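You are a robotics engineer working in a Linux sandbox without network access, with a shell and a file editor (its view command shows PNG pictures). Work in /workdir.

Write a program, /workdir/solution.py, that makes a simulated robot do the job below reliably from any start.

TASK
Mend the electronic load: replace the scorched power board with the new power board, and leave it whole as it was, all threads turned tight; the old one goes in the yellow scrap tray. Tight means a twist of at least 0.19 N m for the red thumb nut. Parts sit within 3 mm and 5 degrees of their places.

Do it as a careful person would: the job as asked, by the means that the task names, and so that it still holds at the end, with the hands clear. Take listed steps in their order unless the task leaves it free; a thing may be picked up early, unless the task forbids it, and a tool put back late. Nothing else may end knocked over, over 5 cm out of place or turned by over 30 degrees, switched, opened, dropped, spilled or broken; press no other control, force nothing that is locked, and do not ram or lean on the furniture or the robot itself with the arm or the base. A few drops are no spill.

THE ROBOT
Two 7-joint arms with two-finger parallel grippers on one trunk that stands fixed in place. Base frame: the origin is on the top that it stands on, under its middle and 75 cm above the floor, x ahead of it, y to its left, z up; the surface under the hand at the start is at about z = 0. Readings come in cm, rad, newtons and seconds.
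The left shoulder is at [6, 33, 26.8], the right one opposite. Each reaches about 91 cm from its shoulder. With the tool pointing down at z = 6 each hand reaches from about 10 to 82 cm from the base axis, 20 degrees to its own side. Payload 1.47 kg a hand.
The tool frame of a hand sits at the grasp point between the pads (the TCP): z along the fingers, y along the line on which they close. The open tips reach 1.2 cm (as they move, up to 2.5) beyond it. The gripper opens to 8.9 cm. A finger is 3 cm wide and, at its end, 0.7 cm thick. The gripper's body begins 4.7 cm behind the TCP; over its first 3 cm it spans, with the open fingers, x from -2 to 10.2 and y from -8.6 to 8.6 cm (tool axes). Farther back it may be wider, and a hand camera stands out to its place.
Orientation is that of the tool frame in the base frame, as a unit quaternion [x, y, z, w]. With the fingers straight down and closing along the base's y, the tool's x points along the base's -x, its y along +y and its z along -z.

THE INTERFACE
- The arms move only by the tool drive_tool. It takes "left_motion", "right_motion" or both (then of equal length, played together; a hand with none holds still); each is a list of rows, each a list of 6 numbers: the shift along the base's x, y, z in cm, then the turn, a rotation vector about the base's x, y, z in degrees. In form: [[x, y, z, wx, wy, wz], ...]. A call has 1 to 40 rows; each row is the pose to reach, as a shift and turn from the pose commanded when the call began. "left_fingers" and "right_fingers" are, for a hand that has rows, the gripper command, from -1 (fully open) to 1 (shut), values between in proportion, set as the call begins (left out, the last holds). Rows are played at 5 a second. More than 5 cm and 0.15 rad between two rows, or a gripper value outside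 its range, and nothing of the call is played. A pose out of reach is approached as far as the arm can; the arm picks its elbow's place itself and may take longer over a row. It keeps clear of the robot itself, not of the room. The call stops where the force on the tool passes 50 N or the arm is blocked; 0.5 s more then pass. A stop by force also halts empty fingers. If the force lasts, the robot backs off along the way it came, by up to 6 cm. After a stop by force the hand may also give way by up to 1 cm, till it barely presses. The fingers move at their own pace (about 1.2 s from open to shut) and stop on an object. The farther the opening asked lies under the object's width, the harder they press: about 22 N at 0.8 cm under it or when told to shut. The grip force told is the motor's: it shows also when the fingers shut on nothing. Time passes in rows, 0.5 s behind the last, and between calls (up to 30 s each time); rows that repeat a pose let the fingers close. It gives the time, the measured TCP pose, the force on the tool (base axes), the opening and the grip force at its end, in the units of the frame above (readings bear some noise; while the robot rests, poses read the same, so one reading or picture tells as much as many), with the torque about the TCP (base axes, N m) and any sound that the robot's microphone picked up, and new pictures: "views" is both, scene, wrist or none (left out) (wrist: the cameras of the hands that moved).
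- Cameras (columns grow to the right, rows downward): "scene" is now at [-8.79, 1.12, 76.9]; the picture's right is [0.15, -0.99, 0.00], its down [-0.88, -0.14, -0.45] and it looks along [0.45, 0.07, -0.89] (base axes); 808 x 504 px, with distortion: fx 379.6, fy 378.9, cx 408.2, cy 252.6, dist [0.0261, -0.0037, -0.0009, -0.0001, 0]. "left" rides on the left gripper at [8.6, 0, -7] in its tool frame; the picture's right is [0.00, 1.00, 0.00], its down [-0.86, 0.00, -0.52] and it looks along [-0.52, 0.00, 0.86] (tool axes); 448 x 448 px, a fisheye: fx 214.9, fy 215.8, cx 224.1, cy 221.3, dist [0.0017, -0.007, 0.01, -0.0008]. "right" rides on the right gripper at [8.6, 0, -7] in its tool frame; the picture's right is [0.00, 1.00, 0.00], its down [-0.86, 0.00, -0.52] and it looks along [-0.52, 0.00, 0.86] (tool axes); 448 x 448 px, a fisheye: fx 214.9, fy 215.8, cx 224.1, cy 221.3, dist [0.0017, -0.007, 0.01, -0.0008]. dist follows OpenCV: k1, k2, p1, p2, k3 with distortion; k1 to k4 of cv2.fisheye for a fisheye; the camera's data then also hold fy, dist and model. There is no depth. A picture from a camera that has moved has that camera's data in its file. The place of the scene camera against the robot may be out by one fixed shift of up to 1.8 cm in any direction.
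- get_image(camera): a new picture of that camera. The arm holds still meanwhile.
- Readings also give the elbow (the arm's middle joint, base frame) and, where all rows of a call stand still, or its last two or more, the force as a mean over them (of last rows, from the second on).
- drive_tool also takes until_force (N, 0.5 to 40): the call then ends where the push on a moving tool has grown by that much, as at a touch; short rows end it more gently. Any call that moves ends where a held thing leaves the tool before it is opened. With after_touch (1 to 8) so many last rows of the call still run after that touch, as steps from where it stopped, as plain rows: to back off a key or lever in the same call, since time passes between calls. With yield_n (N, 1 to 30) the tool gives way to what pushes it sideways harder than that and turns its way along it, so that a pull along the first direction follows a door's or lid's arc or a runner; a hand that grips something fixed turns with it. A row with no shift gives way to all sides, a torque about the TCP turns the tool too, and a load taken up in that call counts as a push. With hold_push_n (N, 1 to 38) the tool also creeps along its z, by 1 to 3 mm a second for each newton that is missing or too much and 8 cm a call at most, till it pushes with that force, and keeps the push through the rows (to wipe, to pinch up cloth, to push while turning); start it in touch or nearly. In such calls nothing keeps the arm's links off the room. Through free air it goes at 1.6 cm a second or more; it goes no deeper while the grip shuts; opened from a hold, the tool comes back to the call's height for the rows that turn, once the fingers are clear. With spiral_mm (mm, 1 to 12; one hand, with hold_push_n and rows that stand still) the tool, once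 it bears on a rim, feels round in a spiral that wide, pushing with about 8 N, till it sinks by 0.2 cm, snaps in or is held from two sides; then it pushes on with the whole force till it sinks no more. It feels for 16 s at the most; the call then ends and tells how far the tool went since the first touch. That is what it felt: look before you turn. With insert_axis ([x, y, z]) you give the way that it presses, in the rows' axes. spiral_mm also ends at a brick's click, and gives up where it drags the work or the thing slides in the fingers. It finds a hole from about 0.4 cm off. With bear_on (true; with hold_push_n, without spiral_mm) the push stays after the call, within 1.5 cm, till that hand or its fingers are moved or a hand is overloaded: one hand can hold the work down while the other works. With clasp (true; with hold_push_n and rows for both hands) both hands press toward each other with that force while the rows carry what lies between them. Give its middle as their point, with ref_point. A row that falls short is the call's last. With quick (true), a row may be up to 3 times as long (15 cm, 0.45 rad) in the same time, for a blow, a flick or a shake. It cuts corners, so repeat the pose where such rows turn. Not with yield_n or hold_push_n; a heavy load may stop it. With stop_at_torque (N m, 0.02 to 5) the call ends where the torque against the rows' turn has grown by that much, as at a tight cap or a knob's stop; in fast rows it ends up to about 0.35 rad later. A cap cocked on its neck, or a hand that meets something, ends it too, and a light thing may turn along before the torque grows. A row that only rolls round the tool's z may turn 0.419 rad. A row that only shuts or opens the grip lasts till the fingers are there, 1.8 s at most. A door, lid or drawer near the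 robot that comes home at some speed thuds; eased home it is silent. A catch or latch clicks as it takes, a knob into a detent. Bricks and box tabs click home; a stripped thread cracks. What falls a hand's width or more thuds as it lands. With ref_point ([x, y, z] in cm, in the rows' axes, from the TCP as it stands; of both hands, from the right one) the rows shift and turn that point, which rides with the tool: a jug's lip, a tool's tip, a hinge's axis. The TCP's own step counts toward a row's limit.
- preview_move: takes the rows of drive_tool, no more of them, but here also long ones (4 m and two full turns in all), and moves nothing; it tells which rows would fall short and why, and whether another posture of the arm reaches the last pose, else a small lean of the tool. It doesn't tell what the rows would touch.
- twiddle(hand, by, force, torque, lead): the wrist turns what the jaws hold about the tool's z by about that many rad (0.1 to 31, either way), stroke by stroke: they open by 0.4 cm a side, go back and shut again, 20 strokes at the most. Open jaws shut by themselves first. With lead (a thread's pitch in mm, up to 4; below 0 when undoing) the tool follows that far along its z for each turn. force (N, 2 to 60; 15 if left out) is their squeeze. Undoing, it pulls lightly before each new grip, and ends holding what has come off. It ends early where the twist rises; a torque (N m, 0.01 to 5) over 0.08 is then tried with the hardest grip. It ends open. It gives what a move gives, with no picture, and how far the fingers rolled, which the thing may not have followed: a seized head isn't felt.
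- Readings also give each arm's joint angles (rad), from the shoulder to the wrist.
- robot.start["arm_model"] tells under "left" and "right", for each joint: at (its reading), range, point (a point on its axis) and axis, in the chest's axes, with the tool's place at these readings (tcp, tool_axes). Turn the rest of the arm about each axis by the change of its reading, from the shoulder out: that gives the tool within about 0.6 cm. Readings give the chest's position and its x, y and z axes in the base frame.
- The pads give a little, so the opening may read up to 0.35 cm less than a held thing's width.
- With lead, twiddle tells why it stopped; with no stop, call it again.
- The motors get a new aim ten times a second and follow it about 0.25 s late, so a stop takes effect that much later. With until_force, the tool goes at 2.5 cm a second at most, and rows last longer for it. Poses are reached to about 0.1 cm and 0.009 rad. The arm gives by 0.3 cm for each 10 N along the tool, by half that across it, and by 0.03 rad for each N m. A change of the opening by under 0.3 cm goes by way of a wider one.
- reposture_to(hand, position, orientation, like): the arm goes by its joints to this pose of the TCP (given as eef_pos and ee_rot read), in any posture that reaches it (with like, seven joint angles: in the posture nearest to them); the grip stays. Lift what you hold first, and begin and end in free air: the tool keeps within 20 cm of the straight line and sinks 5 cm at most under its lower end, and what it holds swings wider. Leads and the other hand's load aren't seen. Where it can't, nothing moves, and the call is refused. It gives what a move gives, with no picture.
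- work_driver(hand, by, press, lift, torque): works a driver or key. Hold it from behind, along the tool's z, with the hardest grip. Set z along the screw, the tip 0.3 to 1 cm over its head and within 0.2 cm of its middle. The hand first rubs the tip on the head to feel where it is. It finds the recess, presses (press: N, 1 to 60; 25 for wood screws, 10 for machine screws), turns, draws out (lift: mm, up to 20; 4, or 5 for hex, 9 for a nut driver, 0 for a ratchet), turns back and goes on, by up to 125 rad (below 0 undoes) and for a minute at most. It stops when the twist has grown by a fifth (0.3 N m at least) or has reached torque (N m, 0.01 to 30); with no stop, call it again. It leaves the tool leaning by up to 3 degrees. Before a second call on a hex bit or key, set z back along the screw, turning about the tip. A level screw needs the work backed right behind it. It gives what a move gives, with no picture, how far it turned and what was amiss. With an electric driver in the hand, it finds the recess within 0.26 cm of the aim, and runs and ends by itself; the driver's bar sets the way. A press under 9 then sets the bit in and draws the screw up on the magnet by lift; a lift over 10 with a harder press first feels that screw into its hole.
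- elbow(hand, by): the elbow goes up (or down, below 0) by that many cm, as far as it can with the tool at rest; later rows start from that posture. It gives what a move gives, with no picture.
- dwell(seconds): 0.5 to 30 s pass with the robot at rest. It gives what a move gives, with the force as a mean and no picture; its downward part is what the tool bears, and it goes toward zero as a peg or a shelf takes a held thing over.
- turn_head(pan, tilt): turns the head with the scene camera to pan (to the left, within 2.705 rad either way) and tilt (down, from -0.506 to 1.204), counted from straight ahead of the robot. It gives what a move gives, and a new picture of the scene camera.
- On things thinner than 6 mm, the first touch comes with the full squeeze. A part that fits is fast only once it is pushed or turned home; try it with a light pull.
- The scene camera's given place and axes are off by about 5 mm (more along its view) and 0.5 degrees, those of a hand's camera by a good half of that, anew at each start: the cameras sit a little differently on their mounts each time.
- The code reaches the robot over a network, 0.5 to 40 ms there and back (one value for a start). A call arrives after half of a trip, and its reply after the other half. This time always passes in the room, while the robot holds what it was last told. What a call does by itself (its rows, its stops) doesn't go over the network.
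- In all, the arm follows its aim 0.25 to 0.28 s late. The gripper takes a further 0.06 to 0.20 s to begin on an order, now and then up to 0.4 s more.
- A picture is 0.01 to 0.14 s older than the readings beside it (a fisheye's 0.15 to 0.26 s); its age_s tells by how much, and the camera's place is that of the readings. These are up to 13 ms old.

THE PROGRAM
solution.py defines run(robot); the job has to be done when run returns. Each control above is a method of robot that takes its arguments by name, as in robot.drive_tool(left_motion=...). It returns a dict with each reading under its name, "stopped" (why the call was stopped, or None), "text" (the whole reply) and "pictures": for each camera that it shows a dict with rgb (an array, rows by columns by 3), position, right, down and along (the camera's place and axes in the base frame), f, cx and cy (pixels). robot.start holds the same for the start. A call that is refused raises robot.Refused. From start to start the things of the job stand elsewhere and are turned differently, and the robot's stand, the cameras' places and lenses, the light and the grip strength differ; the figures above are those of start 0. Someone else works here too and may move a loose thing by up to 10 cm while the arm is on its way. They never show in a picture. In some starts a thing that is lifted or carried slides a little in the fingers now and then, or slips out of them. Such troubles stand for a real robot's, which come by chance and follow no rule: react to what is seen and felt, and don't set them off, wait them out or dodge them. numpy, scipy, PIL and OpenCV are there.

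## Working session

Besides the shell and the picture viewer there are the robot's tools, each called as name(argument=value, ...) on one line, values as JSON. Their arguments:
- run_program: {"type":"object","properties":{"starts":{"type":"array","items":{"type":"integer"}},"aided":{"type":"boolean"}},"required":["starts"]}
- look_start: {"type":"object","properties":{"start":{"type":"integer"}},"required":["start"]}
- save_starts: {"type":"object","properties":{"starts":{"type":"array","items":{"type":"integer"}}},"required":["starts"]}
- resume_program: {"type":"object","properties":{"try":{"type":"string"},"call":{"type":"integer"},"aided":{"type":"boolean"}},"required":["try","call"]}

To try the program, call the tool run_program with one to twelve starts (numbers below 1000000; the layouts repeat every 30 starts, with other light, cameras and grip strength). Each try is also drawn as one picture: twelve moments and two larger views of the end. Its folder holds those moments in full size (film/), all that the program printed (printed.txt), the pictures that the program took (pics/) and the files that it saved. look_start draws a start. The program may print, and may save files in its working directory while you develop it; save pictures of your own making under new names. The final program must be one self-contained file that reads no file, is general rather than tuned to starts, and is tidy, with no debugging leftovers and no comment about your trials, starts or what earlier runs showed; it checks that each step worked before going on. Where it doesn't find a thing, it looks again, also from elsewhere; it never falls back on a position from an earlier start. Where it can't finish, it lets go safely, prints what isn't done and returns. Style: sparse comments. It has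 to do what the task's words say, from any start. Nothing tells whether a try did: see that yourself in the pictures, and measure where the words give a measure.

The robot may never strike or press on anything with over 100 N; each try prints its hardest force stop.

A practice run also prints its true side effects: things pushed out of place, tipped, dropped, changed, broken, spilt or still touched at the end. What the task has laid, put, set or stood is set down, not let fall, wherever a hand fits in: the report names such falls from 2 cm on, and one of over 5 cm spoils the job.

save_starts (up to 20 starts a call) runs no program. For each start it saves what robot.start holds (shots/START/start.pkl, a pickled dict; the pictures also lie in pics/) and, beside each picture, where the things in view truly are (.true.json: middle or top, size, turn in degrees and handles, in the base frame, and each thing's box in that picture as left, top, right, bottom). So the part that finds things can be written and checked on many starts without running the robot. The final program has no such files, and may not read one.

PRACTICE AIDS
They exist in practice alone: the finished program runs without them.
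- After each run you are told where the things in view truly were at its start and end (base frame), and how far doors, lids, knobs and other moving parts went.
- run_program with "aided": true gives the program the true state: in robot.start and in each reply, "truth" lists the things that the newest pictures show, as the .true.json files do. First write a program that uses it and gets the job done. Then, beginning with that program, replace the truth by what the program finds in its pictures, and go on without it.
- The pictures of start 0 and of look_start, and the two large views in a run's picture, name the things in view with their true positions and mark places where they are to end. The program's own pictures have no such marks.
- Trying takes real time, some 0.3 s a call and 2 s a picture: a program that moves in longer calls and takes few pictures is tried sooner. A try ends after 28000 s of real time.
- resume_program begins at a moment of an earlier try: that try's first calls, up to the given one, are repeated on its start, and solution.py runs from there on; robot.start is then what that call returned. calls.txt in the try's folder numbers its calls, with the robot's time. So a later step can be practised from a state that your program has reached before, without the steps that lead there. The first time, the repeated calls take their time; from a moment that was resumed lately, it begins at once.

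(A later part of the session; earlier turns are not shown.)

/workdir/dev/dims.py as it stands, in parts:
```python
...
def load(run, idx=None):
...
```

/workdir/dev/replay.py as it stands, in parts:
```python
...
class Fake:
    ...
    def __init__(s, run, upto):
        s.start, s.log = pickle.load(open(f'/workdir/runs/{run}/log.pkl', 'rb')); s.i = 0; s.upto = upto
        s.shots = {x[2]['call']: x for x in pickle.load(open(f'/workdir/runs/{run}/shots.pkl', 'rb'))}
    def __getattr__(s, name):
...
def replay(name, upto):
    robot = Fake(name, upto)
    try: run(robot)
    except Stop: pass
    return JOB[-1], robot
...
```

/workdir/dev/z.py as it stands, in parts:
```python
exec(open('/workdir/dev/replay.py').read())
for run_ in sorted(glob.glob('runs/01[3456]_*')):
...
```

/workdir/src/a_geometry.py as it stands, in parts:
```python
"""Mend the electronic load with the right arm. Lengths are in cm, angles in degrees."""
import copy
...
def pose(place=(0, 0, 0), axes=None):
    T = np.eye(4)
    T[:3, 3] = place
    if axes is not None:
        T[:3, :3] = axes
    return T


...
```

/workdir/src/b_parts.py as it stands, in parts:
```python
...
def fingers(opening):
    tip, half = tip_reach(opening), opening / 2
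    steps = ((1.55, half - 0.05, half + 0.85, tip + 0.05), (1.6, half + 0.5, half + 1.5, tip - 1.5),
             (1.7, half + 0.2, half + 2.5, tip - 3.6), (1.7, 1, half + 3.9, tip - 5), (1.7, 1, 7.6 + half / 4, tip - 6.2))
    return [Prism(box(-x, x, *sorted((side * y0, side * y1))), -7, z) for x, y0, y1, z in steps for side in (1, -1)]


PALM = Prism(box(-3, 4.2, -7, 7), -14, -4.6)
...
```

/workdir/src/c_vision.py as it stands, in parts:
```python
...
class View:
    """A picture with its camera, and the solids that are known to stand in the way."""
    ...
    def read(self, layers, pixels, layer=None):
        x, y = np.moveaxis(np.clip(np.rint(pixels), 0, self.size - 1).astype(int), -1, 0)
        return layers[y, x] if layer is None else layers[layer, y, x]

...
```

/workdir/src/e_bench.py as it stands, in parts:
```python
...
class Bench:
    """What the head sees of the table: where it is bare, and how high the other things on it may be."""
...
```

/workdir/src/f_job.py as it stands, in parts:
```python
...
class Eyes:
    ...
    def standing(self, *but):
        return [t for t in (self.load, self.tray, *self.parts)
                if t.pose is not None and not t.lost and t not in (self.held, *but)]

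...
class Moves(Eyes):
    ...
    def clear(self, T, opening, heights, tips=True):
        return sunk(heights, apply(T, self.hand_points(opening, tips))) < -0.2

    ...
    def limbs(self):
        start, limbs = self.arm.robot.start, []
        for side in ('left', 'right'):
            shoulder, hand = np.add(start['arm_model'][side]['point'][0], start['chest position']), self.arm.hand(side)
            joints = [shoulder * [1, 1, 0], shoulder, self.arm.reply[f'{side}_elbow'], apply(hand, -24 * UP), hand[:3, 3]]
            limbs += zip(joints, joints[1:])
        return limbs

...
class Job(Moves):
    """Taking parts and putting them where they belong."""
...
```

```bash
cd /workdir; cat dev/rec.py; cat dev/drops.py; cat dev/mock.py | head -70; for s in 94 113 77 91 97 115 101 95 76; do echo == $s; cat runs/022_start$s/printed.txt | cut -c1-200 | tail -12; done; nproc
```

```text
# ---- practice recorder ----
import pickle as _pk, traceback as _tb, time as _time
np.set_printoptions(precision=2, suppress=True, linewidth=200)
JOB, _NOTES, _REC, LIMIT, DROPS = [], [], [], [1600], [0, 0]
def note(*a):
    r = _REC[0]
    _NOTES.append('%4d %4d %6.1f ' % (len(r.log), len(r.shots) - 1, r.last['clock']) + ' '.join(str(x) for x in a))
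class _Rec:
    def __init__(s, robot):
        s._r = robot; s.start = robot.start; s.Refused = robot.Refused; s.log = []; s.shots = []; s.last = robot.start; s.drops = 0; s.rng = np.random.default_rng(int(abs(robot.start['right_eef_pos'][0] * 1000 + robot.start['left_eef_pos'][1] * 100)))
    def __getattr__(s, name):
        f = getattr(s._r, name)
        def g(**k):
            if s.last['clock'] > LIMIT[0]: raise RuntimeError('practice time limit')
            try: r = s.maybe_drop(f, k) if name == 'drive_tool' else f(**k)
            except s.Refused as e:
                s.log.append((name, k, 'REFUSED ' + str(e))); note('REFUSED', name, e); raise
            lite = {a: b for a, b in r.items() if a not in ('pictures', 'truth', 'text')}
            if name not in ('get_image', 'preview_move'): s.last = r
            s.log.append((name, k, lite if name != 'preview_move' else r['text']))
            odd = [a for a in lite if a not in s.start and not any(w in a for w in ('mean force', 'joints allow', 'taken', 'stopped in'))]
            if odd and name != 'preview_move': note('ODD', [(a, lite[a]) for a in odd])
            if name == 'get_image':
                j = JOB[0] if JOB else None
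                state = j and dict(mount=j.mount, held=j.held and j.held.name, hold=j.hold, poses={t.name: (t.pose, t.seated, t.forms.index(t.form), t.lost) for t in (j.load, j.tray, *j.parts)})
                if r.get('truth') and j and j.bench: s.compare(j, r['truth'])
                for cam in r['pictures']:
                    s.shots.append((_NOTES[-1][17:] if _NOTES else '', cam, {'pictures': r['pictures'], 'truth': r.get('truth'), 'call': len(s.log), 'state': state}, {a: b for a, b in s.last.items() if a not in ('pictures', 'truth', 'text', 'arm_model')}))
            return r
        return g
    def compare(s, j, truth):
        names = {'nut': 'red thumb nut', 'spacer': 'white spacer', 'fan': 'cooling fan', 'sink': 'heat sink', 'scorched': 'scorched power board', 'new': 'new power board', 'tray': 'yellow scrap tray'}
        out = []
        for t in (j.tray, *j.parts):
            if t.pose is None: continue
            T = j.arm.tool @ j.hold if t is j.held else t.pose
            m = apply(T, t.shape.middle); n = next(v for a, v in names.items() if a in t.name)
            c = [x for x in truth if x['name'] == n and 'centre' in x]
            if not c: continue
            x = min(c, key=lambda x: norm(x['centre'] - m)); d = x['centre'] - m
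            if t.round and norm(d) > 3 and not t.lost: continue
            dy = wrap(x['yaw'] + 90 - heading(T[:, 0]), t.period) if not t.round else 0
            if t is j.held: out.append(('HELD', t.name, d @ j.arm.tool[:3, :3], round(dy), x['tilt'], round(tilt(T))))
            elif t.lost or norm(d) > (0.6 if t in (j.tray, j.new) and not t.seated else 0.2) or abs(dy) > 2.5 or x['tilt'] > 2: out.append(('LOST' if t.lost else 'off', t.name, np.array(x['centre']) if t.lost else d, round(dy), x['tilt']))
        if out: note('TRUE', str(out).replace('array', '').replace("'", '').replace(' ', ''))
    def maybe_drop(s, f, k):
        j = JOB[0]; rows = k.get('right_motion', [])
        if not (DROPS[0] and j.held and j.arm.holding and len(rows) > 6 and 'until_force' not in k and 'stop_at_torque' not in k and (j.arm.tool @ j.hold)[2, 3] > 0.7 and norm(rows[-1][:3]) > 3): return f(**k)
        if s.rng.random() > DROPS[0] or s.drops >= DROPS[1]: return f(**k)
        s.drops += 1; n = int(s.rng.integers(2, len(rows) - 1))
        f(**{**k, 'right_motion': rows[:n]})
        step = [float(a - b) for a, b in zip(rows[n][:3], rows[n - 1][:3])] + [0, 0, 0]
        f(right_motion=[[a * t for a in step] for t in (0.3, 0.8, 1.3, 1.3)], right_fingers=gripper_command(j.width + 0.7))
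        r = dict(f(right_motion=[[0] * 6], right_fingers=1.0)); r['stopped'] = 'the held thing left the tool'
        note('TEST DROP', j.held.name, r['right_eef_pos'])
        return r
    def save(s):
        _pk.dump(s.shots, open('shots.pkl', 'wb')); _pk.dump(({a: b for a, b in s.start.items() if a != 'pictures'}, s.log), open('log.pkl', 'wb'))
        open('notes.txt', 'w').write('\n'.join(_NOTES) + '\n')
_run = run
def run(robot):
    r = _Rec(robot); _REC[:] = [r]
    try: _run(r)
    except Exception:
        note(_tb.format_exc()); print(_tb.format_exc()[-400:])
    finally: r.save()
DROPS[:] = [0.2, 2]
"""Kinematic smoke test of the dev build: perfect arm, perception stubbed; FORM makes a part fall that way."""
import sys, pickle, time
exec(open('/workdir/solution.py').read())
RUN = sys.argv[1]; FALL = {'left nut': (1, 35.35, 3.37, 0), 'right nut': (3, 22, 2, 100), 'left spacer': (1, 28, 15, 40)} if len(sys.argv) > 2 else {}
sh = pickle.load(open(f'/workdir/runs/{RUN}/shots.pkl', 'rb')); reach = pickle.load(open('/workdir/runs/012_start0/reach.pkl', 'rb'))
class Mock:
    class Refused(Exception): pass
    def __init__(s):
        s.start = {**pickle.load(open('/workdir/shots/0/start.pkl', 'rb')), **sh[0][3]}; s.r = dict(s.start); s.r['stopped'] = None
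    def T(s): return pose(s.r['right_eef_pos'], Rotation.from_quat(s.r['right_ee_rot']).as_matrix())
    def drive_tool(s, right_motion, right_fingers=None, **k):
        j = JOB[0]; m = np.array(right_motion); assert len(m) <= 40
        prev = np.zeros(6)
        for row in m:
            d = Rotation.from_rotvec(row[3:], degrees=True) * Rotation.from_rotvec(prev[3:], degrees=True).inv()
            assert norm(row[:3] - prev[:3]) <= 5 and d.magnitude() <= (0.419 if norm(d.as_rotvec()[:2]) < 0.01 else 0.15), (row, prev); prev = row
        T = s.T(); row = m[-1].copy(); s.r = dict(s.r, stopped=None)
        if k.get('until_force') == 3 and abs(row[2] + 0.7) < 1e-6: row[2] = -0.35; s.r['stopped'] = 'on the row'
        if k.get('until_force') == 4 and (not j.held or j.held.pose[2, 3] < 2): 
            n = min(j.nuts, key=lambda n: norm((n.pose - T)[:2, 3]))
            if j.held or n.pose[2, 3] < 9.1: row[2] = 0.05; s.r['stopped'] = 'on the row'
        s.r['right_eef_pos'] = list(T[:3, 3] + row[:3]); s.r['right_ee_rot'] = list((Rotation.from_rotvec(row[3:], degrees=True) * Rotation.from_matrix(T[:3, :3])).as_quat())
        if right_fingers is not None: s.r['right_opening'] = WIDTH[0] if right_fingers == 1 else (1 - right_fingers) * 4.44
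        if j.held and j.held.name in FALL and len(m) > 8 and not k: s.r['right_opening'] = 0
        s.r['clock'] += 0.2 * len(m) + 0.5 + (0.5 if right_fingers is not None else 0); s.r['right_ft_torque'] = [0, 0, 0.3]
        return s.r
    def dwell(s, **k): return s.r
    def preview_move(s, right_motion):
        T = s.T(); bad = [i + 1 for i, r in enumerate(right_motion) if norm((T[:3, 3] + r[:3])[:2] - [6, -33]) > 73]
        return {'text': 'fall short: row ' + ', '.join(map(str, bad)) if bad else 'ok'}
    def get_image(s, camera): return {'pictures': {'right': None}, 'truth': sh[0][2]['truth']}
WIDTH = [0]; _shut = Job.shut
def shut(self, part, width): WIDTH[0] = width; _shut(self, part, width)
def survey(job):
    v = View(sh[0][2]['pictures']['scene']); v.hand = []
    for t in (job.load, job.tray, job.new): job.spot(t, v, WORK, 34)
    job.bench = Bench(v, job.standing(), job.limbs())
def hunt(job, p):
    if p.name in FALL: f, x, y, a = FALL.pop(p.name); p.form, p.pose = p.forms[f], flat(x, y, 0, a)
    else: m = p.middle(); p.form = p.forms[2 if p.form is p.forms[1] and p in job.nuts else 0]; p.pose = flat(*m[:2], 0, job.arm.attitude(job.arm.aim)[0])
    p.lost = False; note('mock hunt', p.name, p.forms.index(p.form), p.pose[:3, 3])
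Job.shut, Job.survey, Job.hunt = shut, survey, hunt
Job.look = lambda j: j.arm.picture('right'); Job.follow = lambda j, t, v: True; Job.check_hold = lambda *a: None; Job.vacant = lambda *a: True; Job.misplacement = lambda *a: 0
import os; os.chdir('/tmp'); t0 = time.time(); LIMIT[0] = 2000; run(Mock()); print(RUN, 'clock', round(_REC[0].last['clock']), 'calls', len(_REC[0].log), 'cpu', round(time.time() - t0))
== 94
right spacer: the right spacer is out of reach
right spacer: the right spacer is out of reach
right spacer: the right spacer is out of reach
right spacer: the right spacer is out of reach
right spacer: the right spacer is out of reach
right spacer: the right spacer is out of reach
Stopped: gave up on the right spacer. Not done: fit the right spacer, fit the left spacer, fit the fan, screw on the right nut, screw on the left nut.
== 113
left spacer: it slipped out of the fingers
left spacer: the left spacer is out of reach
left spacer: the left spacer is out of reach
left spacer: the left spacer is out of reach
left spacer: the left spacer is out of reach
left spacer: the left spacer is out of reach
Stopped: gave up on the left spacer. Not done: take off the left spacer, take off the right spacer, take off the heat sink, put the scorched board in the tray, fit the new board, fit the heat sink, fi
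== 77
left nut: it slipped out of the fingers
left spacer: it slipped out of the fingers
left spacer: the left spacer is out of reach
left spacer: the left spacer is out of reach
left spacer: the left spacer is out of reach
left spacer: the left spacer is out of reach
left spacer: the left spacer is out of reach
Stopped: gave up on the left spacer. Not done: take off the left spacer, take off the right spacer, take off the heat sink, put the scorched board in the tray, fit the new board, fit the heat sink, fi
== 91
left nut: it slipped out of the fingers
right nut: it slipped out of the fingers
right nut: the right nut is out of reach
right nut: the right nut is out of reach
right nut: the right nut is out of reach
right nut: the right nut is out of reach
right nut: the right nut is out of reach
Stopped: gave up on the right nut. Not done: take off the right nut, take off the fan, take off the left spacer, take off the right spacer, take off the heat sink, put the scorched board in the tray, 
== 97
heat sink: it slipped out of the fingers
heat sink: it slipped out of the fingers
heat sink: the heat sink is out of reach
heat sink: the heat sink is out of reach
heat sink: the heat sink is out of reach
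heat sink: the heat sink is out of reach
Stopped: gave up on the heat sink. Not done: take off the heat sink, put the scorched board in the tray, fit the new board, fit the heat sink, fit the right spacer, fit the left spacer, fit the fan, s
== 115
heat sink: it slipped out of the fingers
heat sink: the fingers did not get the heat sink
heat sink: the fingers did not get the heat sink
heat sink: the fingers did not get the heat sink
heat sink: the fingers did not get the heat sink
heat sink: the fingers did not get the heat sink
Stopped: gave up on the heat sink. Not done: take off the heat sink, put the scorched board in the tray, fit the new board, fit the heat sink, fit the right spacer, fit the left spacer, fit the fan, s
== 101
right nut: it slipped out of the fingers
right nut: it slipped out of the fingers
new board: the new board needs another grip
right nut: the right nut does not get tight
right nut: the right nut does not get tight
right nut: the right nut does not get tight
right nut: the right nut does not get tight
right nut: the right nut does not get tight
right nut: the right nut does not get tight
Stopped: gave up on the right nut. Not done: screw on the right nut, screw on the left nut.
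== 95
fan: it slipped out of the fingers
fan: the fan is out of reach
fan: the fan is out of reach
fan: the fan is out of reach
fan: the fan is out of reach
fan: the fan is out of reach
Stopped: gave up on the fan. Not done: take off the fan, take off the left spacer, take off the right spacer, take off the heat sink, put the scorched board in the tray, fit the new board, fit the hea
== 76
heat sink: it slipped out of the fingers
scorched board: it slipped out of the fingers
scorched board: the fingers did not get the scorched board
scorched board: the fingers did not get the scorched board
scorched board: the scorched board is out of reach
scorched board: the scorched board is out of reach
scorched board: the scorched board is out of reach
Stopped: gave up on the scorched board. Not done: put the scorched board in the tray, fit the new board, fit the heat sink, fit the right spacer, fit the left spacer, fit the fan, screw on the right n
2
```

```bash
cd /workdir; grep -v " go \[" runs/022_start101/notes.txt | grep -n -i "right nut\|twists\|stroke\|ODD" | tail -60 | cut -c1-230; echo; grep -v " go \[" runs/022_start94/notes.txt | tail -22 | cut -c1-260
```

```text
299: 896   64  976.7 twists [0.09 0.   0.13 0.24 0.21 0.18 0.14 0.08 0.08 0.01 0.21 0.25 0.21] 20.8
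300: 900   64  982.9 stroke 8.4 stopped in row 2 (right hand): the torque grew by the amount asked; th [1.6, 1.8, 0.0] [0.01, -0.03, 0.03]
301: 916   64  996.9 twists [0.13 0.03 0.1  0.27 0.22 0.22 0.21 0.13 0.07 0.01 0.14 0.22 0.13] 20.9
302: 920   64 1002.5 stroke 8.4 stopped in row 2 (right hand): the torque grew by the amount asked; th [0.9, 0.1, 0.2] [0.09, -0.01, -0.15]
303: 936   64 1015.9 twists [0.07 0.06 0.09 0.18 0.27 0.18 0.12 0.13 0.1  0.03 0.12 0.32 0.22] 20.9
304: 940   64 1021.1 stroke 8.4 stopped in row 2 (right hand): the torque grew by the amount asked; th [1.7, 1.2, 0.4] [0.06, -0.04, 0.01]
305: 956   64 1034.6 twists [0.1  0.05 0.   0.23 0.22 0.2  0.18 0.11 0.08 0.05 0.06 0.29 0.16] 20.8
306: 956   64 1034.6 TROUBLE right nut the right nut does not get tight
307: 959   64 1038.3 arc right nut [   0.  -135.2   20.8]
308: 959   64 1038.3 grasp right nut [20.8  0. ]
312: 966   65 1046.0 stroke 8.4 stopped in row 2 (right hand): the torque grew by the amount asked; th [1.6, 2.4, 0.4] [0.07, 0.0, -0.13]
313: 982   65 1059.3 twists [0.17 0.06 0.03 0.2  0.23 0.17 0.2  0.19 0.1  0.02 0.17 0.2  0.14] 20.8
314: 986   65 1065.2 stroke 8.4 stopped in row 3 (right hand): the torque grew by the amount asked; th [1.9, 0.4, -0.3] [0.03, -0.02, 0.02]
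315:1002   65 1078.8 twists [0.14 0.07 0.03 0.15 0.27 0.17 0.15 0.12 0.1  0.03 0.09 0.15 0.21] 20.6
316:1006   65 1084.2 stroke 8.4 stopped in row 2 (right hand): the torque grew by the amount asked; th [2.2, 1.7, 0.5] [0.06, 0.02, -0.13]
317:1022   65 1097.6 twists [0.14 0.08 0.03 0.21 0.27 0.18 0.18 0.2  0.12 0.05 0.   0.23 0.23] 20.9
318:1026   65 1102.9 stroke 8.4 stopped in row 2 (right hand): the torque grew by the amount asked; th [1.0, 0.9, 0.8] [0.05, 0.01, -0.2]
319:1042   65 1117.0 twists [0.11 0.03 0.07 0.21 0.15 0.24 0.17 0.13 0.09 0.05 0.04 0.22 0.2 ] 20.9
320:1046   65 1122.0 stroke 8.4 stopped in row 3 (right hand): the torque grew by the amount asked; th [1.3, 1.5, 1.0] [-0.05, -0.01, -0.03]
321:1062   65 1135.3 twists [0.17 0.07 0.01 0.21 0.22 0.17 0.12 0.13 0.1  0.01 0.17 0.22 0.29] 20.8
322:1062   65 1135.3 TROUBLE right nut the right nut does not get tight
323:1065   65 1138.6 arc right nut [   0.  -135.2   20.8]
324:1065   65 1138.6 grasp right nut [20.8  0. ]
328:1072   66 1146.5 stroke 8.4 stopped in row 3 (right hand): the torque grew by the amount asked; th [1.2, 1.9, 0.4] [0.01, -0.03, 0.04]
329:1088   66 1159.8 twists [0.15 0.08 0.01 0.18 0.27 0.19 0.13 0.17 0.12 0.09 0.08 0.28 0.26] 20.6
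330:1092   66 1166.0 stroke 8.4 stopped in row 3 (right hand): the torque grew by the amount asked; th [1.3, 1.9, -0.2] [0.03, 0.0, -0.04]
331:1108   66 1179.9 twists [ 0.01  0.04  0.04 -0.01  0.03  0.02  0.01  0.    0.05  0.    0.    0.06  0.04] 21.0
332:1112   66 1185.6 stroke 8.4 stopped in row 4 (right hand): the torque grew by the amount asked; th [1.2, 1.7, 0.1] [-0.04, 0.01, -0.14]
333:1128   66 1199.8 twists [ 0.09  0.06  0.1   0.18  0.19  0.21  0.26  0.21  0.16  0.15 -0.02  0.1   0.01] 20.7
334:1132   66 1205.2 stroke 8.4 stopped in row 2 (right hand): the torque grew by the amount asked; th [0.7, 1.5, 0.6] [0.05, -0.02, 0.08]
335:1148   66 1218.6 twists [0.21 0.18 0.14 0.1  0.07 0.03 0.21 0.27 0.22 0.18 0.14 0.1  0.06] 20.6
336:1152   66 1223.7 stroke 8.4 stopped in row 2 (right hand): the torque grew by the amount asked; th [0.0, 1.1, -0.4] [0.07, 0.02, 0.02]
337:1168   66 1237.2 twists [0.19 0.2  0.18 0.14 0.07 0.04 0.11 0.22 0.18 0.2  0.15 0.07 0.03] 20.5
338:1168   66 1237.2 TROUBLE right nut the right nut does not get tight
339:1171   66 1241.1 arc right nut [   0.   -135.06   20.94]
340:1171   66 1241.1 grasp right nut [20.94  0.  ]
344:1178   67 1248.8 stroke 8.4 stopped in row 2 (right hand): the torque grew by the amount asked; th [-0.8, -0.8, 0.8] [0.13, 0.06, -0.01]
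345:1194   67 1262.2 twists [0.26 0.2  0.14 0.12 0.07 0.11 0.08 0.23 0.24 0.26 0.17 0.12 0.02] 21.1
346:1198   67 1267.0 stroke 8.4 stopped in row 2 (right hand): the torque grew by the amount asked; th [0.4, 1.1, 0.4] [-0.01, 0.02, 0.02]
347:1214   67 1280.6 twists [0.27 0.24 0.19 0.15 0.15 0.07 0.04 0.2  0.28 0.22 0.2  0.13 0.  ] 21.1
348:1218   67 1285.7 stroke 8.4 stopped in row 2 (right hand): the torque grew by the amount asked; th [0.9, 1.0, 0.7] [0.14, -0.08, -0.05]
349:1234   67 1299.0 twists [0.21 0.14 0.24 0.2  0.12 0.15 0.04 0.1  0.24 0.21 0.2  0.13 0.11] 20.9
350:1238   67 1303.8 stroke 8.4 stopped in row 2 (right hand): the torque grew by the amount asked; th [2.8, 1.6, -0.2] [0.01, 0.04, -0.12]
351:1254   67 1318.2 twists [0.06 0.23 0.2  0.18 0.1  0.1  0.1  0.09 0.23 0.19 0.17 0.12 0.12] 21.1
352:1258   67 1324.3 stroke 8.4 stopped in row 2 (right hand): the torque grew by the amount asked; th [0.6, 0.2, 0.8] [0.09, 0.03, -0.03]
353:1274   67 1337.5 twists [0.18 0.28 0.24 0.23 0.13 0.02 0.   0.09 0.09 0.24 0.21 0.09 0.02] 20.8
354:1274   67 1337.5 TROUBLE right nut the right nut does not get tight
355:1277   67 1341.0 arc right nut [   0.   -135.16   20.84]
356:1277   67 1341.0 grasp right nut [20.84  0.  ]
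360:1284   68 1348.8 stroke 8.4 stopped in row 2 (right hand): the torque grew by the amount asked; th [0.2, -0.8, 0.0] [0.04, 0.03, 0.0]
361:1300   68 1362.0 twists [0.18 0.29 0.2  0.18 0.17 0.15 0.06 0.01 0.16 0.2  0.13 0.15 0.13] 21.2
362:1304   68 1366.7 stroke 8.4 stopped in row 2 (right hand): the torque grew by the amount asked; th [0.7, 1.1, -1.1] [-0.01, 0.03, -0.01]
363:1320   68 1380.0 twists [0.09 0.3  0.2  0.19 0.17 0.15 0.11 0.01 0.17 0.24 0.21 0.17 0.08] 20.6
364:1324   68 1385.3 stroke 8.4 stopped in row 2 (right hand): the torque grew by the amount asked; th [1.1, 0.5, 0.3] [0.0, 0.0, 0.04]
365:1340   68 1399.0 twists [0.08 0.27 0.29 0.23 0.14 0.02 0.12 0.01 0.08 0.34 0.21 0.16 0.15] 20.6
366:1344   68 1404.3 stroke 8.4 stopped in row 2 (right hand): the torque grew by the amount asked; th [-0.5, 1.0, 0.2] [-0.01, 0.0, -0.03]
367:1360   68 1418.2 twists [0.08 0.27 0.2  0.19 0.13 0.16 0.09 0.06 0.17 0.2  0.2  0.08 0.08] 20.9
368:1364   68 1423.6 stroke 8.4 stopped in row 2 (right hand): the torque grew by the amount asked; th [1.6, 1.3, 0.4] [0.03, -0.02, 0.03]
369:1380   68 1437.0 twists [-0.01  0.23  0.31  0.19  0.2   0.13  0.12 -0.03  0.07  0.28  0.24  0.23  0.13] 21.0
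370:1380   68 1437.0 TROUBLE right nut the right nut does not get tight

 303   30  423.2 travel 0 9 top 10.8
 305   31  426.6 spot heat sink [0.47 0.37 0.36 0.39 0.15 0.17 0.15] [24.18  9.03  0.  ] -0.4 0.16
 311   31  432.9 travel 0 19 top 13.7
 313   31  437.7 TRUE [(HELD,heatsink,([0.05,0.02,-0.]),0,0,0)]
 313   32  437.7 hold heat sink [0.32 0.55] [ 0.16  0.   -0.03] [-0.02  0.09  0.07]
 313   32  437.7 spot load [0.9] [35.94 18.95 -0.  ] -0.2 0.03
 315   32  441.5 lower heat sink True 2.94 [ 0.66 -0.33]
 316   32  449.0 ODD [('the right tool went since the first touch', [0.08, 0.07, -2.91])]
 316   32  449.0 spiral 0.0 stopped in row 3 (right hand): it sank and bears again, or is held from two sides; the commanded pose is now the measured one
 320   33  452.9 spot load [0.93] [35.92 19.   -0.  ] -0.1 0.08
 320   33  452.9 seat heat sink 0.41 [0.01 0.06 0.03] [-0.2   0.06 -0.19]
 320   33  452.9 STEP fit the right spacer
 322   33  452.9 grasp right spacer [320   0   0]
 323   33  452.9 travel 0 14 top 12.1
 325   34  456.7 spot right spacer [0.62 0.71 0.   0.54] [16.77  5.85 -0.  ] -0.3 9.3
 325   34  456.7 TROUBLE right spacer the right spacer is out of reach
 326   34  459.9 TROUBLE right spacer the right spacer is out of reach
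 327   34  462.9 TROUBLE right spacer the right spacer is out of reach
 328   34  466.0 TROUBLE right spacer the right spacer is out of reach
 328   34  466.0 TROUBLE right spacer the right spacer is out of reach
 328   34  466.0 TROUBLE right spacer the right spacer is out of reach
 329   34  466.0 travel 0 12 top 20.0
```

```bash
cd /workdir; grep -v " go \[" runs/022_start101/notes.txt | grep -A32 "STEP screw on the right nut" | cut -c1-260; grep -h twists runs/01[5-9]*/notes.txt runs/022_start{80,90,100}/notes.txt | cut -c17-160; ls runs/022_start101/pics | tail -8
```

```text
 685   61  730.4 STEP screw on the right nut
 686   61  730.4 arc right nut [   0.   -135.38   20.62]
 687   61  730.4 grasp right nut [320   0   0]
 688   61  730.4 travel 0 14 top 14.5
 690   61  735.0 TRUE [(off,leftnut,([-0.12,0.52,0.03]),0,0)]
 690   62  735.0 spot right nut [1.] [30.93  0.91 -0.  ] 3.2 0.03
 696   62  740.4 travel 0 18 top 13.5
 698   62  745.0 TRUE [(off,leftnut,([-0.12,0.52,0.03]),0,0),(HELD,rightnut,([0.01,-0.06,-0.03]),0,0,0)]
 698   63  745.0 hold right nut [0.45 0.67] [ 0.12 -0.03  0.03] [-0.    1.85 -0.01]
 698   63  745.0 spot load [0.98] [36.   18.89  0.  ] -0.8 0.09
 700   63  747.8 touch 0.74 [-0.08  0.5 ]
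 706   63  758.7 stroke 9.032 None [2.6, 4.0, 0.4] [0.08, -0.01, 0.04]
 710   63  766.5 stroke 8.978 None [2.7, 3.0, -0.9] [0.02, -0.03, 0.05]
 714   63  773.6 stroke 8.923 None [0.3, 3.1, -0.8] [0.04, -0.03, -0.01]
 718   63  780.8 stroke 8.869 None [-0.6, 0.4, 2.6] [0.04, 0.03, -0.03]
 722   63  788.0 stroke 8.815 None [-0.6, 0.8, -0.1] [0.03, 0.01, 0.03]
 726   63  795.5 stroke 8.761 None [-0.5, 1.5, 1.6] [-0.02, 0.02, 0.02]
 730   63  802.6 stroke 8.707 None [-1.0, -1.2, -0.2] [-0.01, 0.03, -0.03]
 734   63  809.8 stroke 8.653 None [-0.4, 1.7, 0.5] [0.01, 0.02, 0.02]
 738   63  817.0 stroke 8.598 None [-1.7, -1.1, 0.0] [0.03, 0.07, -0.01]
 742   63  824.4 stroke 8.544 None [0.6, 0.4, -0.5] [0.05, -0.04, 0.05]
 746   63  831.6 stroke 8.49 None [2.3, 4.3, -0.3] [0.09, -0.14, 0.01]
 750   63  839.4 stroke 8.436 None [2.3, 1.2, 0.1] [0.13, 0.02, 0.04]
 754   63  845.2 stroke 8.433 stopped in row 2 (right hand): the torque grew by the amount asked; th [0.6, 1.2, 0.8] [-0.01, -0.04, -0.08]
 770   63  859.2 twists [0.16 0.23 0.25 0.23 0.2  0.15 0.1  0.02 0.04 0.25 0.2  0.2  0.14] 20.8
 774   63  863.9 stroke 8.429 stopped in row 2 (right hand): the torque grew by the amount asked; th [0.4, 0.6, 1.2] [0.0, 0.02, 0.03]
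 790   63  877.3 twists [0.07 0.11 0.2  0.22 0.16 0.17 0.18 0.09 0.05 0.14 0.27 0.22 0.19] 21.0
 794   63  882.6 stroke 8.423 stopped in row 2 (right hand): the torque grew by the amount asked; th [0.6, 0.0, 0.5] [-0.01, 0.01, 0.09]
 810   63  896.0 twists [ 0.06 -0.05  0.23  0.27  0.21  0.16  0.14  0.09  0.02  0.13  0.24  0.26  0.21] 20.4
 814   63  901.8 stroke 8.418 stopped in row 3 (right hand): the torque grew by the amount asked; th [0.2, 0.4, 0.4] [0.05, 0.02, -0.02]
 830   63  915.0 twists [0.12 0.07 0.17 0.27 0.2  0.22 0.2  0.13 0.02 0.04 0.18 0.19 0.25] 21.1
 834   63  920.4 stroke 8.412 stopped in row 3 (right hand): the torque grew by the amount asked; th [0.4, 1.3, 0.1] [0.06, -0.03, -0.05]
 850   63  933.5 twists [0.13 0.07 0.11 0.25 0.24 0.17 0.17 0.19 0.13 0.06 0.16 0.22 0.16] 21.2
 twists [0.2  0.27 0.32 0.3 ] 28.4
 twists [-0.01  0.    0.05 -0.01  0.01 -0.02  0.01  0.04  0.    0.01  0.    0.06  0.03] 27.8
 twists [0.1  0.07 0.08 0.13 0.25 0.21 0.26 0.21 0.2  0.17 0.34 0.28 0.34] 27.4
 twists [0.02 0.12 0.13 0.11 0.04 0.22 0.28 0.37] 23.2
 twists [0.08 0.22 0.24 0.34 0.38] 23.0
 twists [0.2  0.15 0.12 0.03 0.21 0.29 0.23 0.27 0.33] 22.9
 twists [ 0.03  0.06  0.    0.01 -0.02  0.    0.02  0.04  0.02  0.01 -0.01  0.04  0.04] 22.8
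 twists [0.22 0.15 0.22 0.16 0.14 0.1  0.04 0.18 0.25 0.27 0.28 0.23 0.19] 22.7
 twists [0.09 0.16 0.1  0.27 0.16 0.15 0.15 0.07 0.28 0.27 0.32] 28.1
 twists [0.07 0.14 0.17 0.25 0.36 0.41] 28.0
 twists [0.11 0.06 0.12 0.15 0.17 0.25 0.33 0.38] 28.5
 twists [0.05 0.16 0.11 0.22 0.25 0.25 0.19 0.1  0.09 0.14 0.32 0.35] 27.7
 twists [0.08 0.04 0.15 0.23 0.08 0.04 0.14 0.24 0.26 0.25 0.33] 27.7
 twists [0.09 0.06 0.12 0.15 0.13 0.23 0.32 0.32] 28.2
 twists [0.07 0.1  0.13 0.12 0.09 0.04 0.06 0.25 0.29 0.34] 20.5
 twists [0.16 0.12 0.12 0.11 0.17 0.2  0.25 0.29 0.35] 21.0
 twists [0.16 0.28 0.34 0.36] 26.1
 twists [0.07 0.15 0.15 0.11 0.08 0.19 0.17 0.25 0.28 0.29] 25.6
 twists [0.13 0.16 0.19 0.21 0.28 0.17 0.1  0.22 0.33 0.37] 28.0
 twists [0.12 0.19 0.18 0.14 0.18 0.29 0.3  0.27] 27.8
 twists [0.06 0.13 0.1  0.17 0.22 0.22 0.3  0.21 0.37] 27.6
 twists [0.1  0.11 0.11 0.07 0.19 0.2  0.25 0.34 0.39] 28.0
 twists [0.11 0.04 0.18 0.15 0.25 0.21 0.22 0.32 0.32] 27.6
 twists [0.11 0.08 0.27 0.23 0.33] 27.4
739_right.json
739_right.png
744_right.json
744_right.png
752_right.json
752_right.png
915_right.json
915_right.png
```

```bash
cd /workdir; for d in runs/0{0,1,2}*; do [ -f $d/notes.txt ] || continue; grep -v " go \[" $d/notes.txt | awk -v d=$d '/TEST DROP/{t=NR} /slipped out/{ if (NR-t>2 || t==0) {print d; print "   " p2; print "   " p1; print "   " $0}} {p2=p1; p1=$0}' | cut -c1-200; done; ls runs | wc -l
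```

```text
runs/013_start31
    111    7  172.1 free 9.158333347179742
    116    7  173.3 travel 0 21 top 14.6
    117    7  179.1 TROUBLE left nut it slipped out of the fingers
runs/013_start31
    131    9  200.6 have left nut [ 0.01  0.04 -0.01]
    136    9  201.7 travel 0 39 top 9.0
    137    9  205.9 TROUBLE left nut it slipped out of the fingers
runs/016_start37
    323   28  531.3 spot new board [0.95] [18.38 29.54  0.  ] 161.1 0.22
    329   28  537.0 travel 0 31 top 9.7
    330   28  544.3 TROUBLE new board it slipped out of the fingers
runs/022_start80
    624   65  769.0 spot fan [0.75] [ 7.13 13.02  0.  ] -0.2 0.05
    630   65  775.1 travel 0 26 top 13.1
    631   65  779.3 TROUBLE fan it slipped out of the fingers
87
```

```bash
cd /workdir; cat > dev/off.py <<'EOF'
exec(open('/workdir/dev/replay.py').read())
import os
START0 = pickle.load(open('/workdir/shots/0/start.pkl', 'rb'))
NAMES = {'nut': 'red thumb nut', 'spacer': 'white spacer', 'fan': 'cooling fan', 'sink': 'heat sink', 'scorched': 'scorched power board', 'new': 'new power board', 'tray': 'yellow scrap tray', 'load': 'electronic load'}
_cache = {}
def shots(run):
    if run not in _cache: _cache.clear(); _cache[run] = pickle.load(open(f'/workdir/runs/{run}/shots.pkl', 'rb'))
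    return _cache[run]
def notes(run): return [(int(l[:4]), int(l[5:9]), l[17:].rstrip()) for l in open(f'/workdir/runs/{run}/notes.txt') if l[:4].strip().isdigit()]
def state(run, i):
    sh = shots(run); shot = sh[i]
    class R: pass
    r = R(); r.start = START0; job = Job(r); st = shot[2]['state']; job.mount = st['mount']
    def put(st):
        for t in (job.load, job.tray, *job.parts):
            e = st['poses'][t.name]; t.pose, t.seated = e[:2]
            if len(e) > 2: t.form, t.lost = t.forms[min(e[2], len(t.forms) - 1)], e[3]
    job.arm.reply = sh[0][3]; put(sh[1][2]['state'])
    v = View(sh[0][2]['pictures']['scene']); v.hand = []
    job.bench = Bench(v, job.standing(), job.limbs())
    job.arm.reply = shot[3]; put(st); job.hold = st['hold']; job.held = next((p for p in job.parts if p.name == st['held']), None)
    return job
def view_of(run, i, job):
    shot = shots(run)[i]; v = View(shot[2]['pictures']['right'], job.mount); r = shot[3]
    v.hand = [(fingers(r['right_opening']) + [PALM], pose(r['right_eef_pos'], Rotation.from_quat(r['right_ee_rot']).as_matrix()))]
    return v
def truths(run, i, name):
    n = next(v for a, v in NAMES.items() if a in name)
    return [x for x in shots(run)[i][2]['truth'] or [] if x['name'] == n and 'centre' in x]
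def hunts(run):
    out, first = [], None
    for call, shot, text in notes(run):
        if text.startswith('hunt'): first = shot + 1
        if text.startswith('fallen'): out.append((run, text[7:text.index(' [')], first, shot, text))
    return out
EOF
cat > dev/t_hunts.py <<'EOF'
exec(open('/workdir/dev/off.py').read())
for run in sorted(os.listdir('/workdir/runs')):
    if run[:3] not in ('016', '022') or not os.path.exists(f'/workdir/runs/{run}/notes.txt'): continue
    for _, name, a, b, text in hunts(run):
        tr = truths(run, b, name)
        print(run, a, b, text[7:].replace('np.float64', '').replace('array', '')[:175], [(x['centre'], x['tilt']) for x in tr])
EOF
python3 dev/t_hunts.py
```

```text
016_start37 29 30 new board [((0.86), 0), ((0.86), 0), ((0.86), 0), ((0.86), 0), ((0.86), 0), ((0.86), 0), ((0.86), 0), ((0.86), 0), ((0.86), 0)] (([  7.23, -11.95,  -0.09]), -91, 0) [([7.2, -11.9, 0.9], 0)]
022_start100 14 15 fan [((0.84), 0), ((0.84), 0), ((0.84), 0), ((0.84), 0), ((0.84), 0), ((0.84), 0), ((0.84), 0), ((0.84), 0), ((0.84), 0)] (([18.25,  7.09,  0.22]), 2, 3) [([18.3, 7.1, 1.0], 2)]
022_start100 35 36 heat sink [((0.72), 0), ((0.72), 0), ((0.72), 0), ((0.72), 0), ((0.72), 0), ((0.72), 0), ((0.71), 0), ((0.71), 0), ((0.71), 0)] (([24.04, 16.89, -0.06]), -3, 2) [([24.0, 17.0, 1.3], 0)]
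022_start101 11 12 right nut [((0.9), 3), ((0.9), 3), ((0.9), 3), ((0.9), 3), ((0.73), 0), ((0.72), 0), ((0.53), 2), ((0.5), 2), ((0.48), 1)] (([32.  ,  3.65,  0.  ]), -51, 0) [([30.9, 6.4, 1.0], 0), ([32.0, 3.8, 1.2], 55)]
022_start101 17 18 right nut [((0.63), 2), ((0.57), 0), ((0.57), 0), ((0.57), 0), ((0.57), 3), ((0.55), 2), ((0.55), 2), ((0.5), 1), ((0.5), 1)] (([28.74, -5.49, -0.  ]), -174, 0) [([30.9, 6.4, 1.0], 0), ([28.8, -5.3, 1.3], 90)]
022_start101 23 24 right nut [((0.75), 0), ((0.74), 0), ((0.55), 3), ((0.55), 3), ((0.55), 3), ((0.53), 3), ((0.53), 3), ((0.52), 3), ((0.5), 2)] (([24.83,  9.46, -0.  ]), 5, 0) [([30.9, 6.4, 1.0], 0), ([24.9, 9.6, 1.0], 0)]
022_start113 16 17 left spacer [((0.65), 1), ((0.52), 1), ((0.51), 1), ((0.5), 1), ((0.48), 1), ((0.42), 1), ((0.38), 0), ((0.32), 0), ((0.27), 0)] (([26.28, 19.63,  7.8 ]), 0, 0) [([13.2, 6.3, 0.8], 90), ([27.4, 13.4, 6.9], 0)]
022_start115 23 24 heat sink [((0.73), 0), ((0.72), 0), ((0.68), 0), ((0.68), 0), ((0.67), 0), ((0.64), 0), ((0.64), 0), ((0.64), 0), ((0.64), 0)] (([14.99, 10.94,  0.2 ]), 137, 17) [([24.6, 18.5, 2.3], 90)]
022_start115 27 28 heat sink [((0.62), 0), ((0.62), 0), ((0.62), 0), ((0.62), 0), ((0.62), 0), ((0.62), 0), ((0.62), 0), ((0.62), 0), ((0.62), 0)] (([13.46,  9.94,  0.5 ]), 136, 13) [([24.6, 18.5, 2.3], 90)]
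022_start115 33 34 heat sink [((0.61), 0), ((0.61), 0), ((0.61), 0), ((0.61), 0), ((0.61), 0), ((0.61), 0), ((0.61), 0), ((0.6), 0), ((0.58), 0)] (([13.39,  9.82,  0.37]), 135, 12) [([24.6, 18.5, 2.3], 90)]
022_start115 37 38 heat sink [((0.63), 0), ((0.63), 0), ((0.63), 0), ((0.63), 0), ((0.63), 0), ((0.62), 0), ((0.62), 0), ((0.62), 0), ((0.62), 0)] (([13.34,  9.81,  0.48]), 135, 11) [([24.6, 18.5, 2.3], 90)]
022_start115 43 44 heat sink [((0.62), 0), ((0.62), 0), ((0.62), 0), ((0.62), 0), ((0.6), 0), ((0.6), 0), ((0.6), 0), ((0.6), 0), ((0.6), 0)] (([13.34,  9.8 ,  0.45]), 135, 11) [([24.6, 18.5, 2.3], 90)]
022_start76 23 24 heat sink [((0.78), 0), ((0.78), 0), ((0.78), 0), ((0.78), 0), ((0.78), 0), ((0.78), 0), ((0.78), 0), ((0.78), 0), ((0.78), 0)] (([26.02, 26.68,  0.06]), 16, 1) [([26.1, 26.7, 1.3], 0)]
022_start76 29 30 scorched board [((0.38), 0), ((0.38), 0), ((0.37), 0), ((0.37), 0), ((0.35), 0), ((0.35), 0), ((0.34), 0), ((0.34), 0), ((0.34), 0)] (([35.1 ,  0.71,  2.14]), 1, 21) [([36.7, 13.3, 0.3], 164)]
022_start76 33 34 scorched board [((0.47), 0), ((0.43), 0), ((0.43), 0), ((0.43), 0), ((0.38), 0), ((0.38), 0), ((0.38), 0), ((0.38), 0), ((0.37), 0)] (([23.84,  4.08,  0.44]), 180, 2) [([36.7, 13.3, 0.3], 164)]
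022_start76 36 37 scorched board [((0.61), 0), ((0.55), 0), ((0.42), 0), ((0.42), 0), ((0.41), 0), ((0.41), 0), ((0.41), 0), ((0.41), 0), ((0.41), 0)] (([24.08,  3.84, -0.42]), 179, 7) [([36.7, 13.3, 0.3], 164)]
022_start77 8 9 left nut [((0.73), 0), ((0.73), 0), ((0.52), 0), ((0.51), 3), ((0.5), 0), ((0.5), 3), ((0.49), 3), ((0.48), 2), ((0.46), 2)] (([26.78,  7.71,  2.8 ]), 5, 0) [([26.9, 7.7, 3.8], 0), ([27.4, 13.4, 9.4], 0)]
022_start77 21 22 left spacer [((0.74), 1), ((0.74), 1), ((0.42), 1), ((0.4), 1), ((0.3), 1), ((0.13), 0), ((0.08), 0), (0.0, 0)] (([23.74, 23.71,  4.54]), 92, 0) [([23.8, 23.7, 5.4], 90), ([27.4, 13.4, 6.9], 0)]
022_start80 20 21 right spacer [((0.6), 1), ((0.59), 1), ((0.47), 1), ((0.39), 1), ((0.38), 0), ((0.36), 0), ((0.28), 1), ((0.13), 1), ((0.02), 0)] (([22.09,  5.85, -0.  ]), 108, 0) [([21.1, 18.0, 1.2], 0), ([22.0, 6.1, 0.8], 90)]
022_start80 26 27 right spacer [((0.66), 1), ((0.66), 1), ((0.65), 1), ((0.57), 1), ((0.46), 1), ((0.45), 0), ((0.39), 0), ((0.37), 0), ((0.37), 1)] (([ 12.76, -10.76,  -0.  ]), 11, 0) [([12.8, -10.7, 0.8], 90)]
022_start80 41 42 right spacer [((0.7), 0), ((0.69), 0), ((0.52), 1), ((0.52), 0), ((0.38), 1), ((0.37), 1), ((0.36), 1), ((0.36), 1), ((0.21), 0)] (([  4.95, -12.87,   0.  ]), 12, 0) [([5.0, -12.9, 1.2], 180)]
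022_start80 66 67 fan [((0.82), 0), ((0.82), 0), ((0.82), 0), ((0.82), 0), ((0.82), 0), ((0.82), 0), ((0.82), 0), ((0.82), 0), ((0.82), 0)] (([20.54, 18.69,  0.01]), 0, 0) [([20.6, 18.6, 0.9], 0)]
022_start90 14 15 fan [((0.77), 0), ((0.77), 0), ((0.77), 0), ((0.77), 0), ((0.77), 0), ((0.77), 0), ((0.77), 0), ((0.77), 0), ((0.76), 0)] (([33.25,  5.06,  2.41]), -176, 21) [([33.3, 4.6, 3.2], 21)]
022_start90 43 44 left spacer [((0.79), 0), ((0.6), 0), ((0.48), 1), ((0.4), 1), ((0.4), 1), ((0.34), 1), ((0.28), 1), (np.float32(0.0), 0)] (([38.35, 12.28,  4.54]), -7, 0) [([26.8, 18.3, 1.2], 0), ([37.4, 13.4, 6.9], 0)]
022_start91 8 9 left nut [((0.92), 0), ((0.91), 0), ((0.6), 3), ((0.6), 3), ((0.56), 3), ((0.55), 3), ((0.55), 3), ((0.49), 2), ((0.42), 2)] (([36.79, 20.39,  9.89]), 0, 0) [([36.7, 20.4, 10.9], 0), ([37.4, 13.4, 9.4], 0)]
022_start91 14 15 right nut [((0.37), 3), ((0.37), 3), ((0.37), 3), ((0.35), 0), ((0.35), 0), ((0.35), 3), ((0.34), 0), ((0.34), 3), ((0.34), 2)] (([31.37,  7.  ,  1.94]), -26, 0) [([30.9, 6.0, 1.0], 0), ([47.3, 6.9, 1.6], 55)]
022_start91 14 16 right nut [((0.35), 1), ((0.35), 3), ((0.34), 0), ((0.34), 1), ((0.34), 3), ((0.33), 0), ((0.33), 0), ((0.33), 1), ((0.32), 2)] (([47.59,  6.91,  0.4 ]), 12, 0) [([30.9, 6.0, 1.0], 0), ([47.3, 6.9, 1.6], 55)]
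022_start91 14 17 right nut [((0.34), 0), ((0.34), 0), ((0.33), 0), ((0.33), 0), ((0.33), 3), ((0.32), 2), ((0.32), 1), ((0.31), 2), ((0.31), 1)] (([31.94,  5.85,  1.94]), -16, 0) [([30.9, 6.0, 1.0], 0), ([47.3, 6.9, 1.6], 55)]
022_start91 14 18 right nut [((0.47), 2), ((0.39), 1), ((0.35), 1), ((0.34), 0), ((0.34), 0), ((0.33), 0), ((0.33), 0), ((0.33), 2), ((0.32), 3)] (([47.31,  6.97,  0.4 ]), -54, 0) [([30.9, 6.0, 1.0], 0), ([47.3, 6.9, 1.6], 55)]
022_start95 14 15 fan [((0.69), 0), ((0.68), 0), ((0.65), 0), ((0.65), 0), ((0.64), 0), ((0.61), 0), ((0.44), 0), ((0.37), 0), ((0.37), 0)] (([38.25, 18.63,  4.72]), 0, 4) [([25.1, 16.1, 0.9], 180)]
022_start97 24 25 heat sink [((0.72), 0), ((0.72), 0), ((0.71), 0), ((0.71), 0), ((0.71), 0), ((0.71), 0), ((0.71), 0), ((0.65), 0), ((0.65), 0)] (([31.45, 26.33,  5.09]), 131, 3) [([31.3, 26.3, 6.5], 2)]
022_start97 27 28 heat sink [((0.62), 0), ((0.56), 0), ((0.52), 0), ((0.5), 0), ((0.5), 0), ((0.49), 0), ((0.49), 0), ((0.49), 0), ((0.48), 0)] (([30.78,  7.8 , -1.99]), 92, 13) [([32.6, 16.3, 2.3], 90)]
```

```bash
cd /workdir; cat > dev/t_show.py <<'EOF'
exec(open('/workdir/dev/off.py').read())
cases = [('022_start113', 16), ('022_start113', 17), ('022_start77', 21), ('022_start77', 22), ('022_start91', 15), ('022_start91', 17), ('022_start115', 24), ('022_start76', 30)]
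ims = [np.array(shots(r)[i][2]['pictures']['right']['rgb']) for r, i in cases]
cv2.imwrite('/workdir/v/a.png', np.vstack([np.hstack(ims[:4]), np.hstack(ims[4:])])[..., ::-1])
EOF
python3 dev/t_show.py
```

```text
(no output)
```

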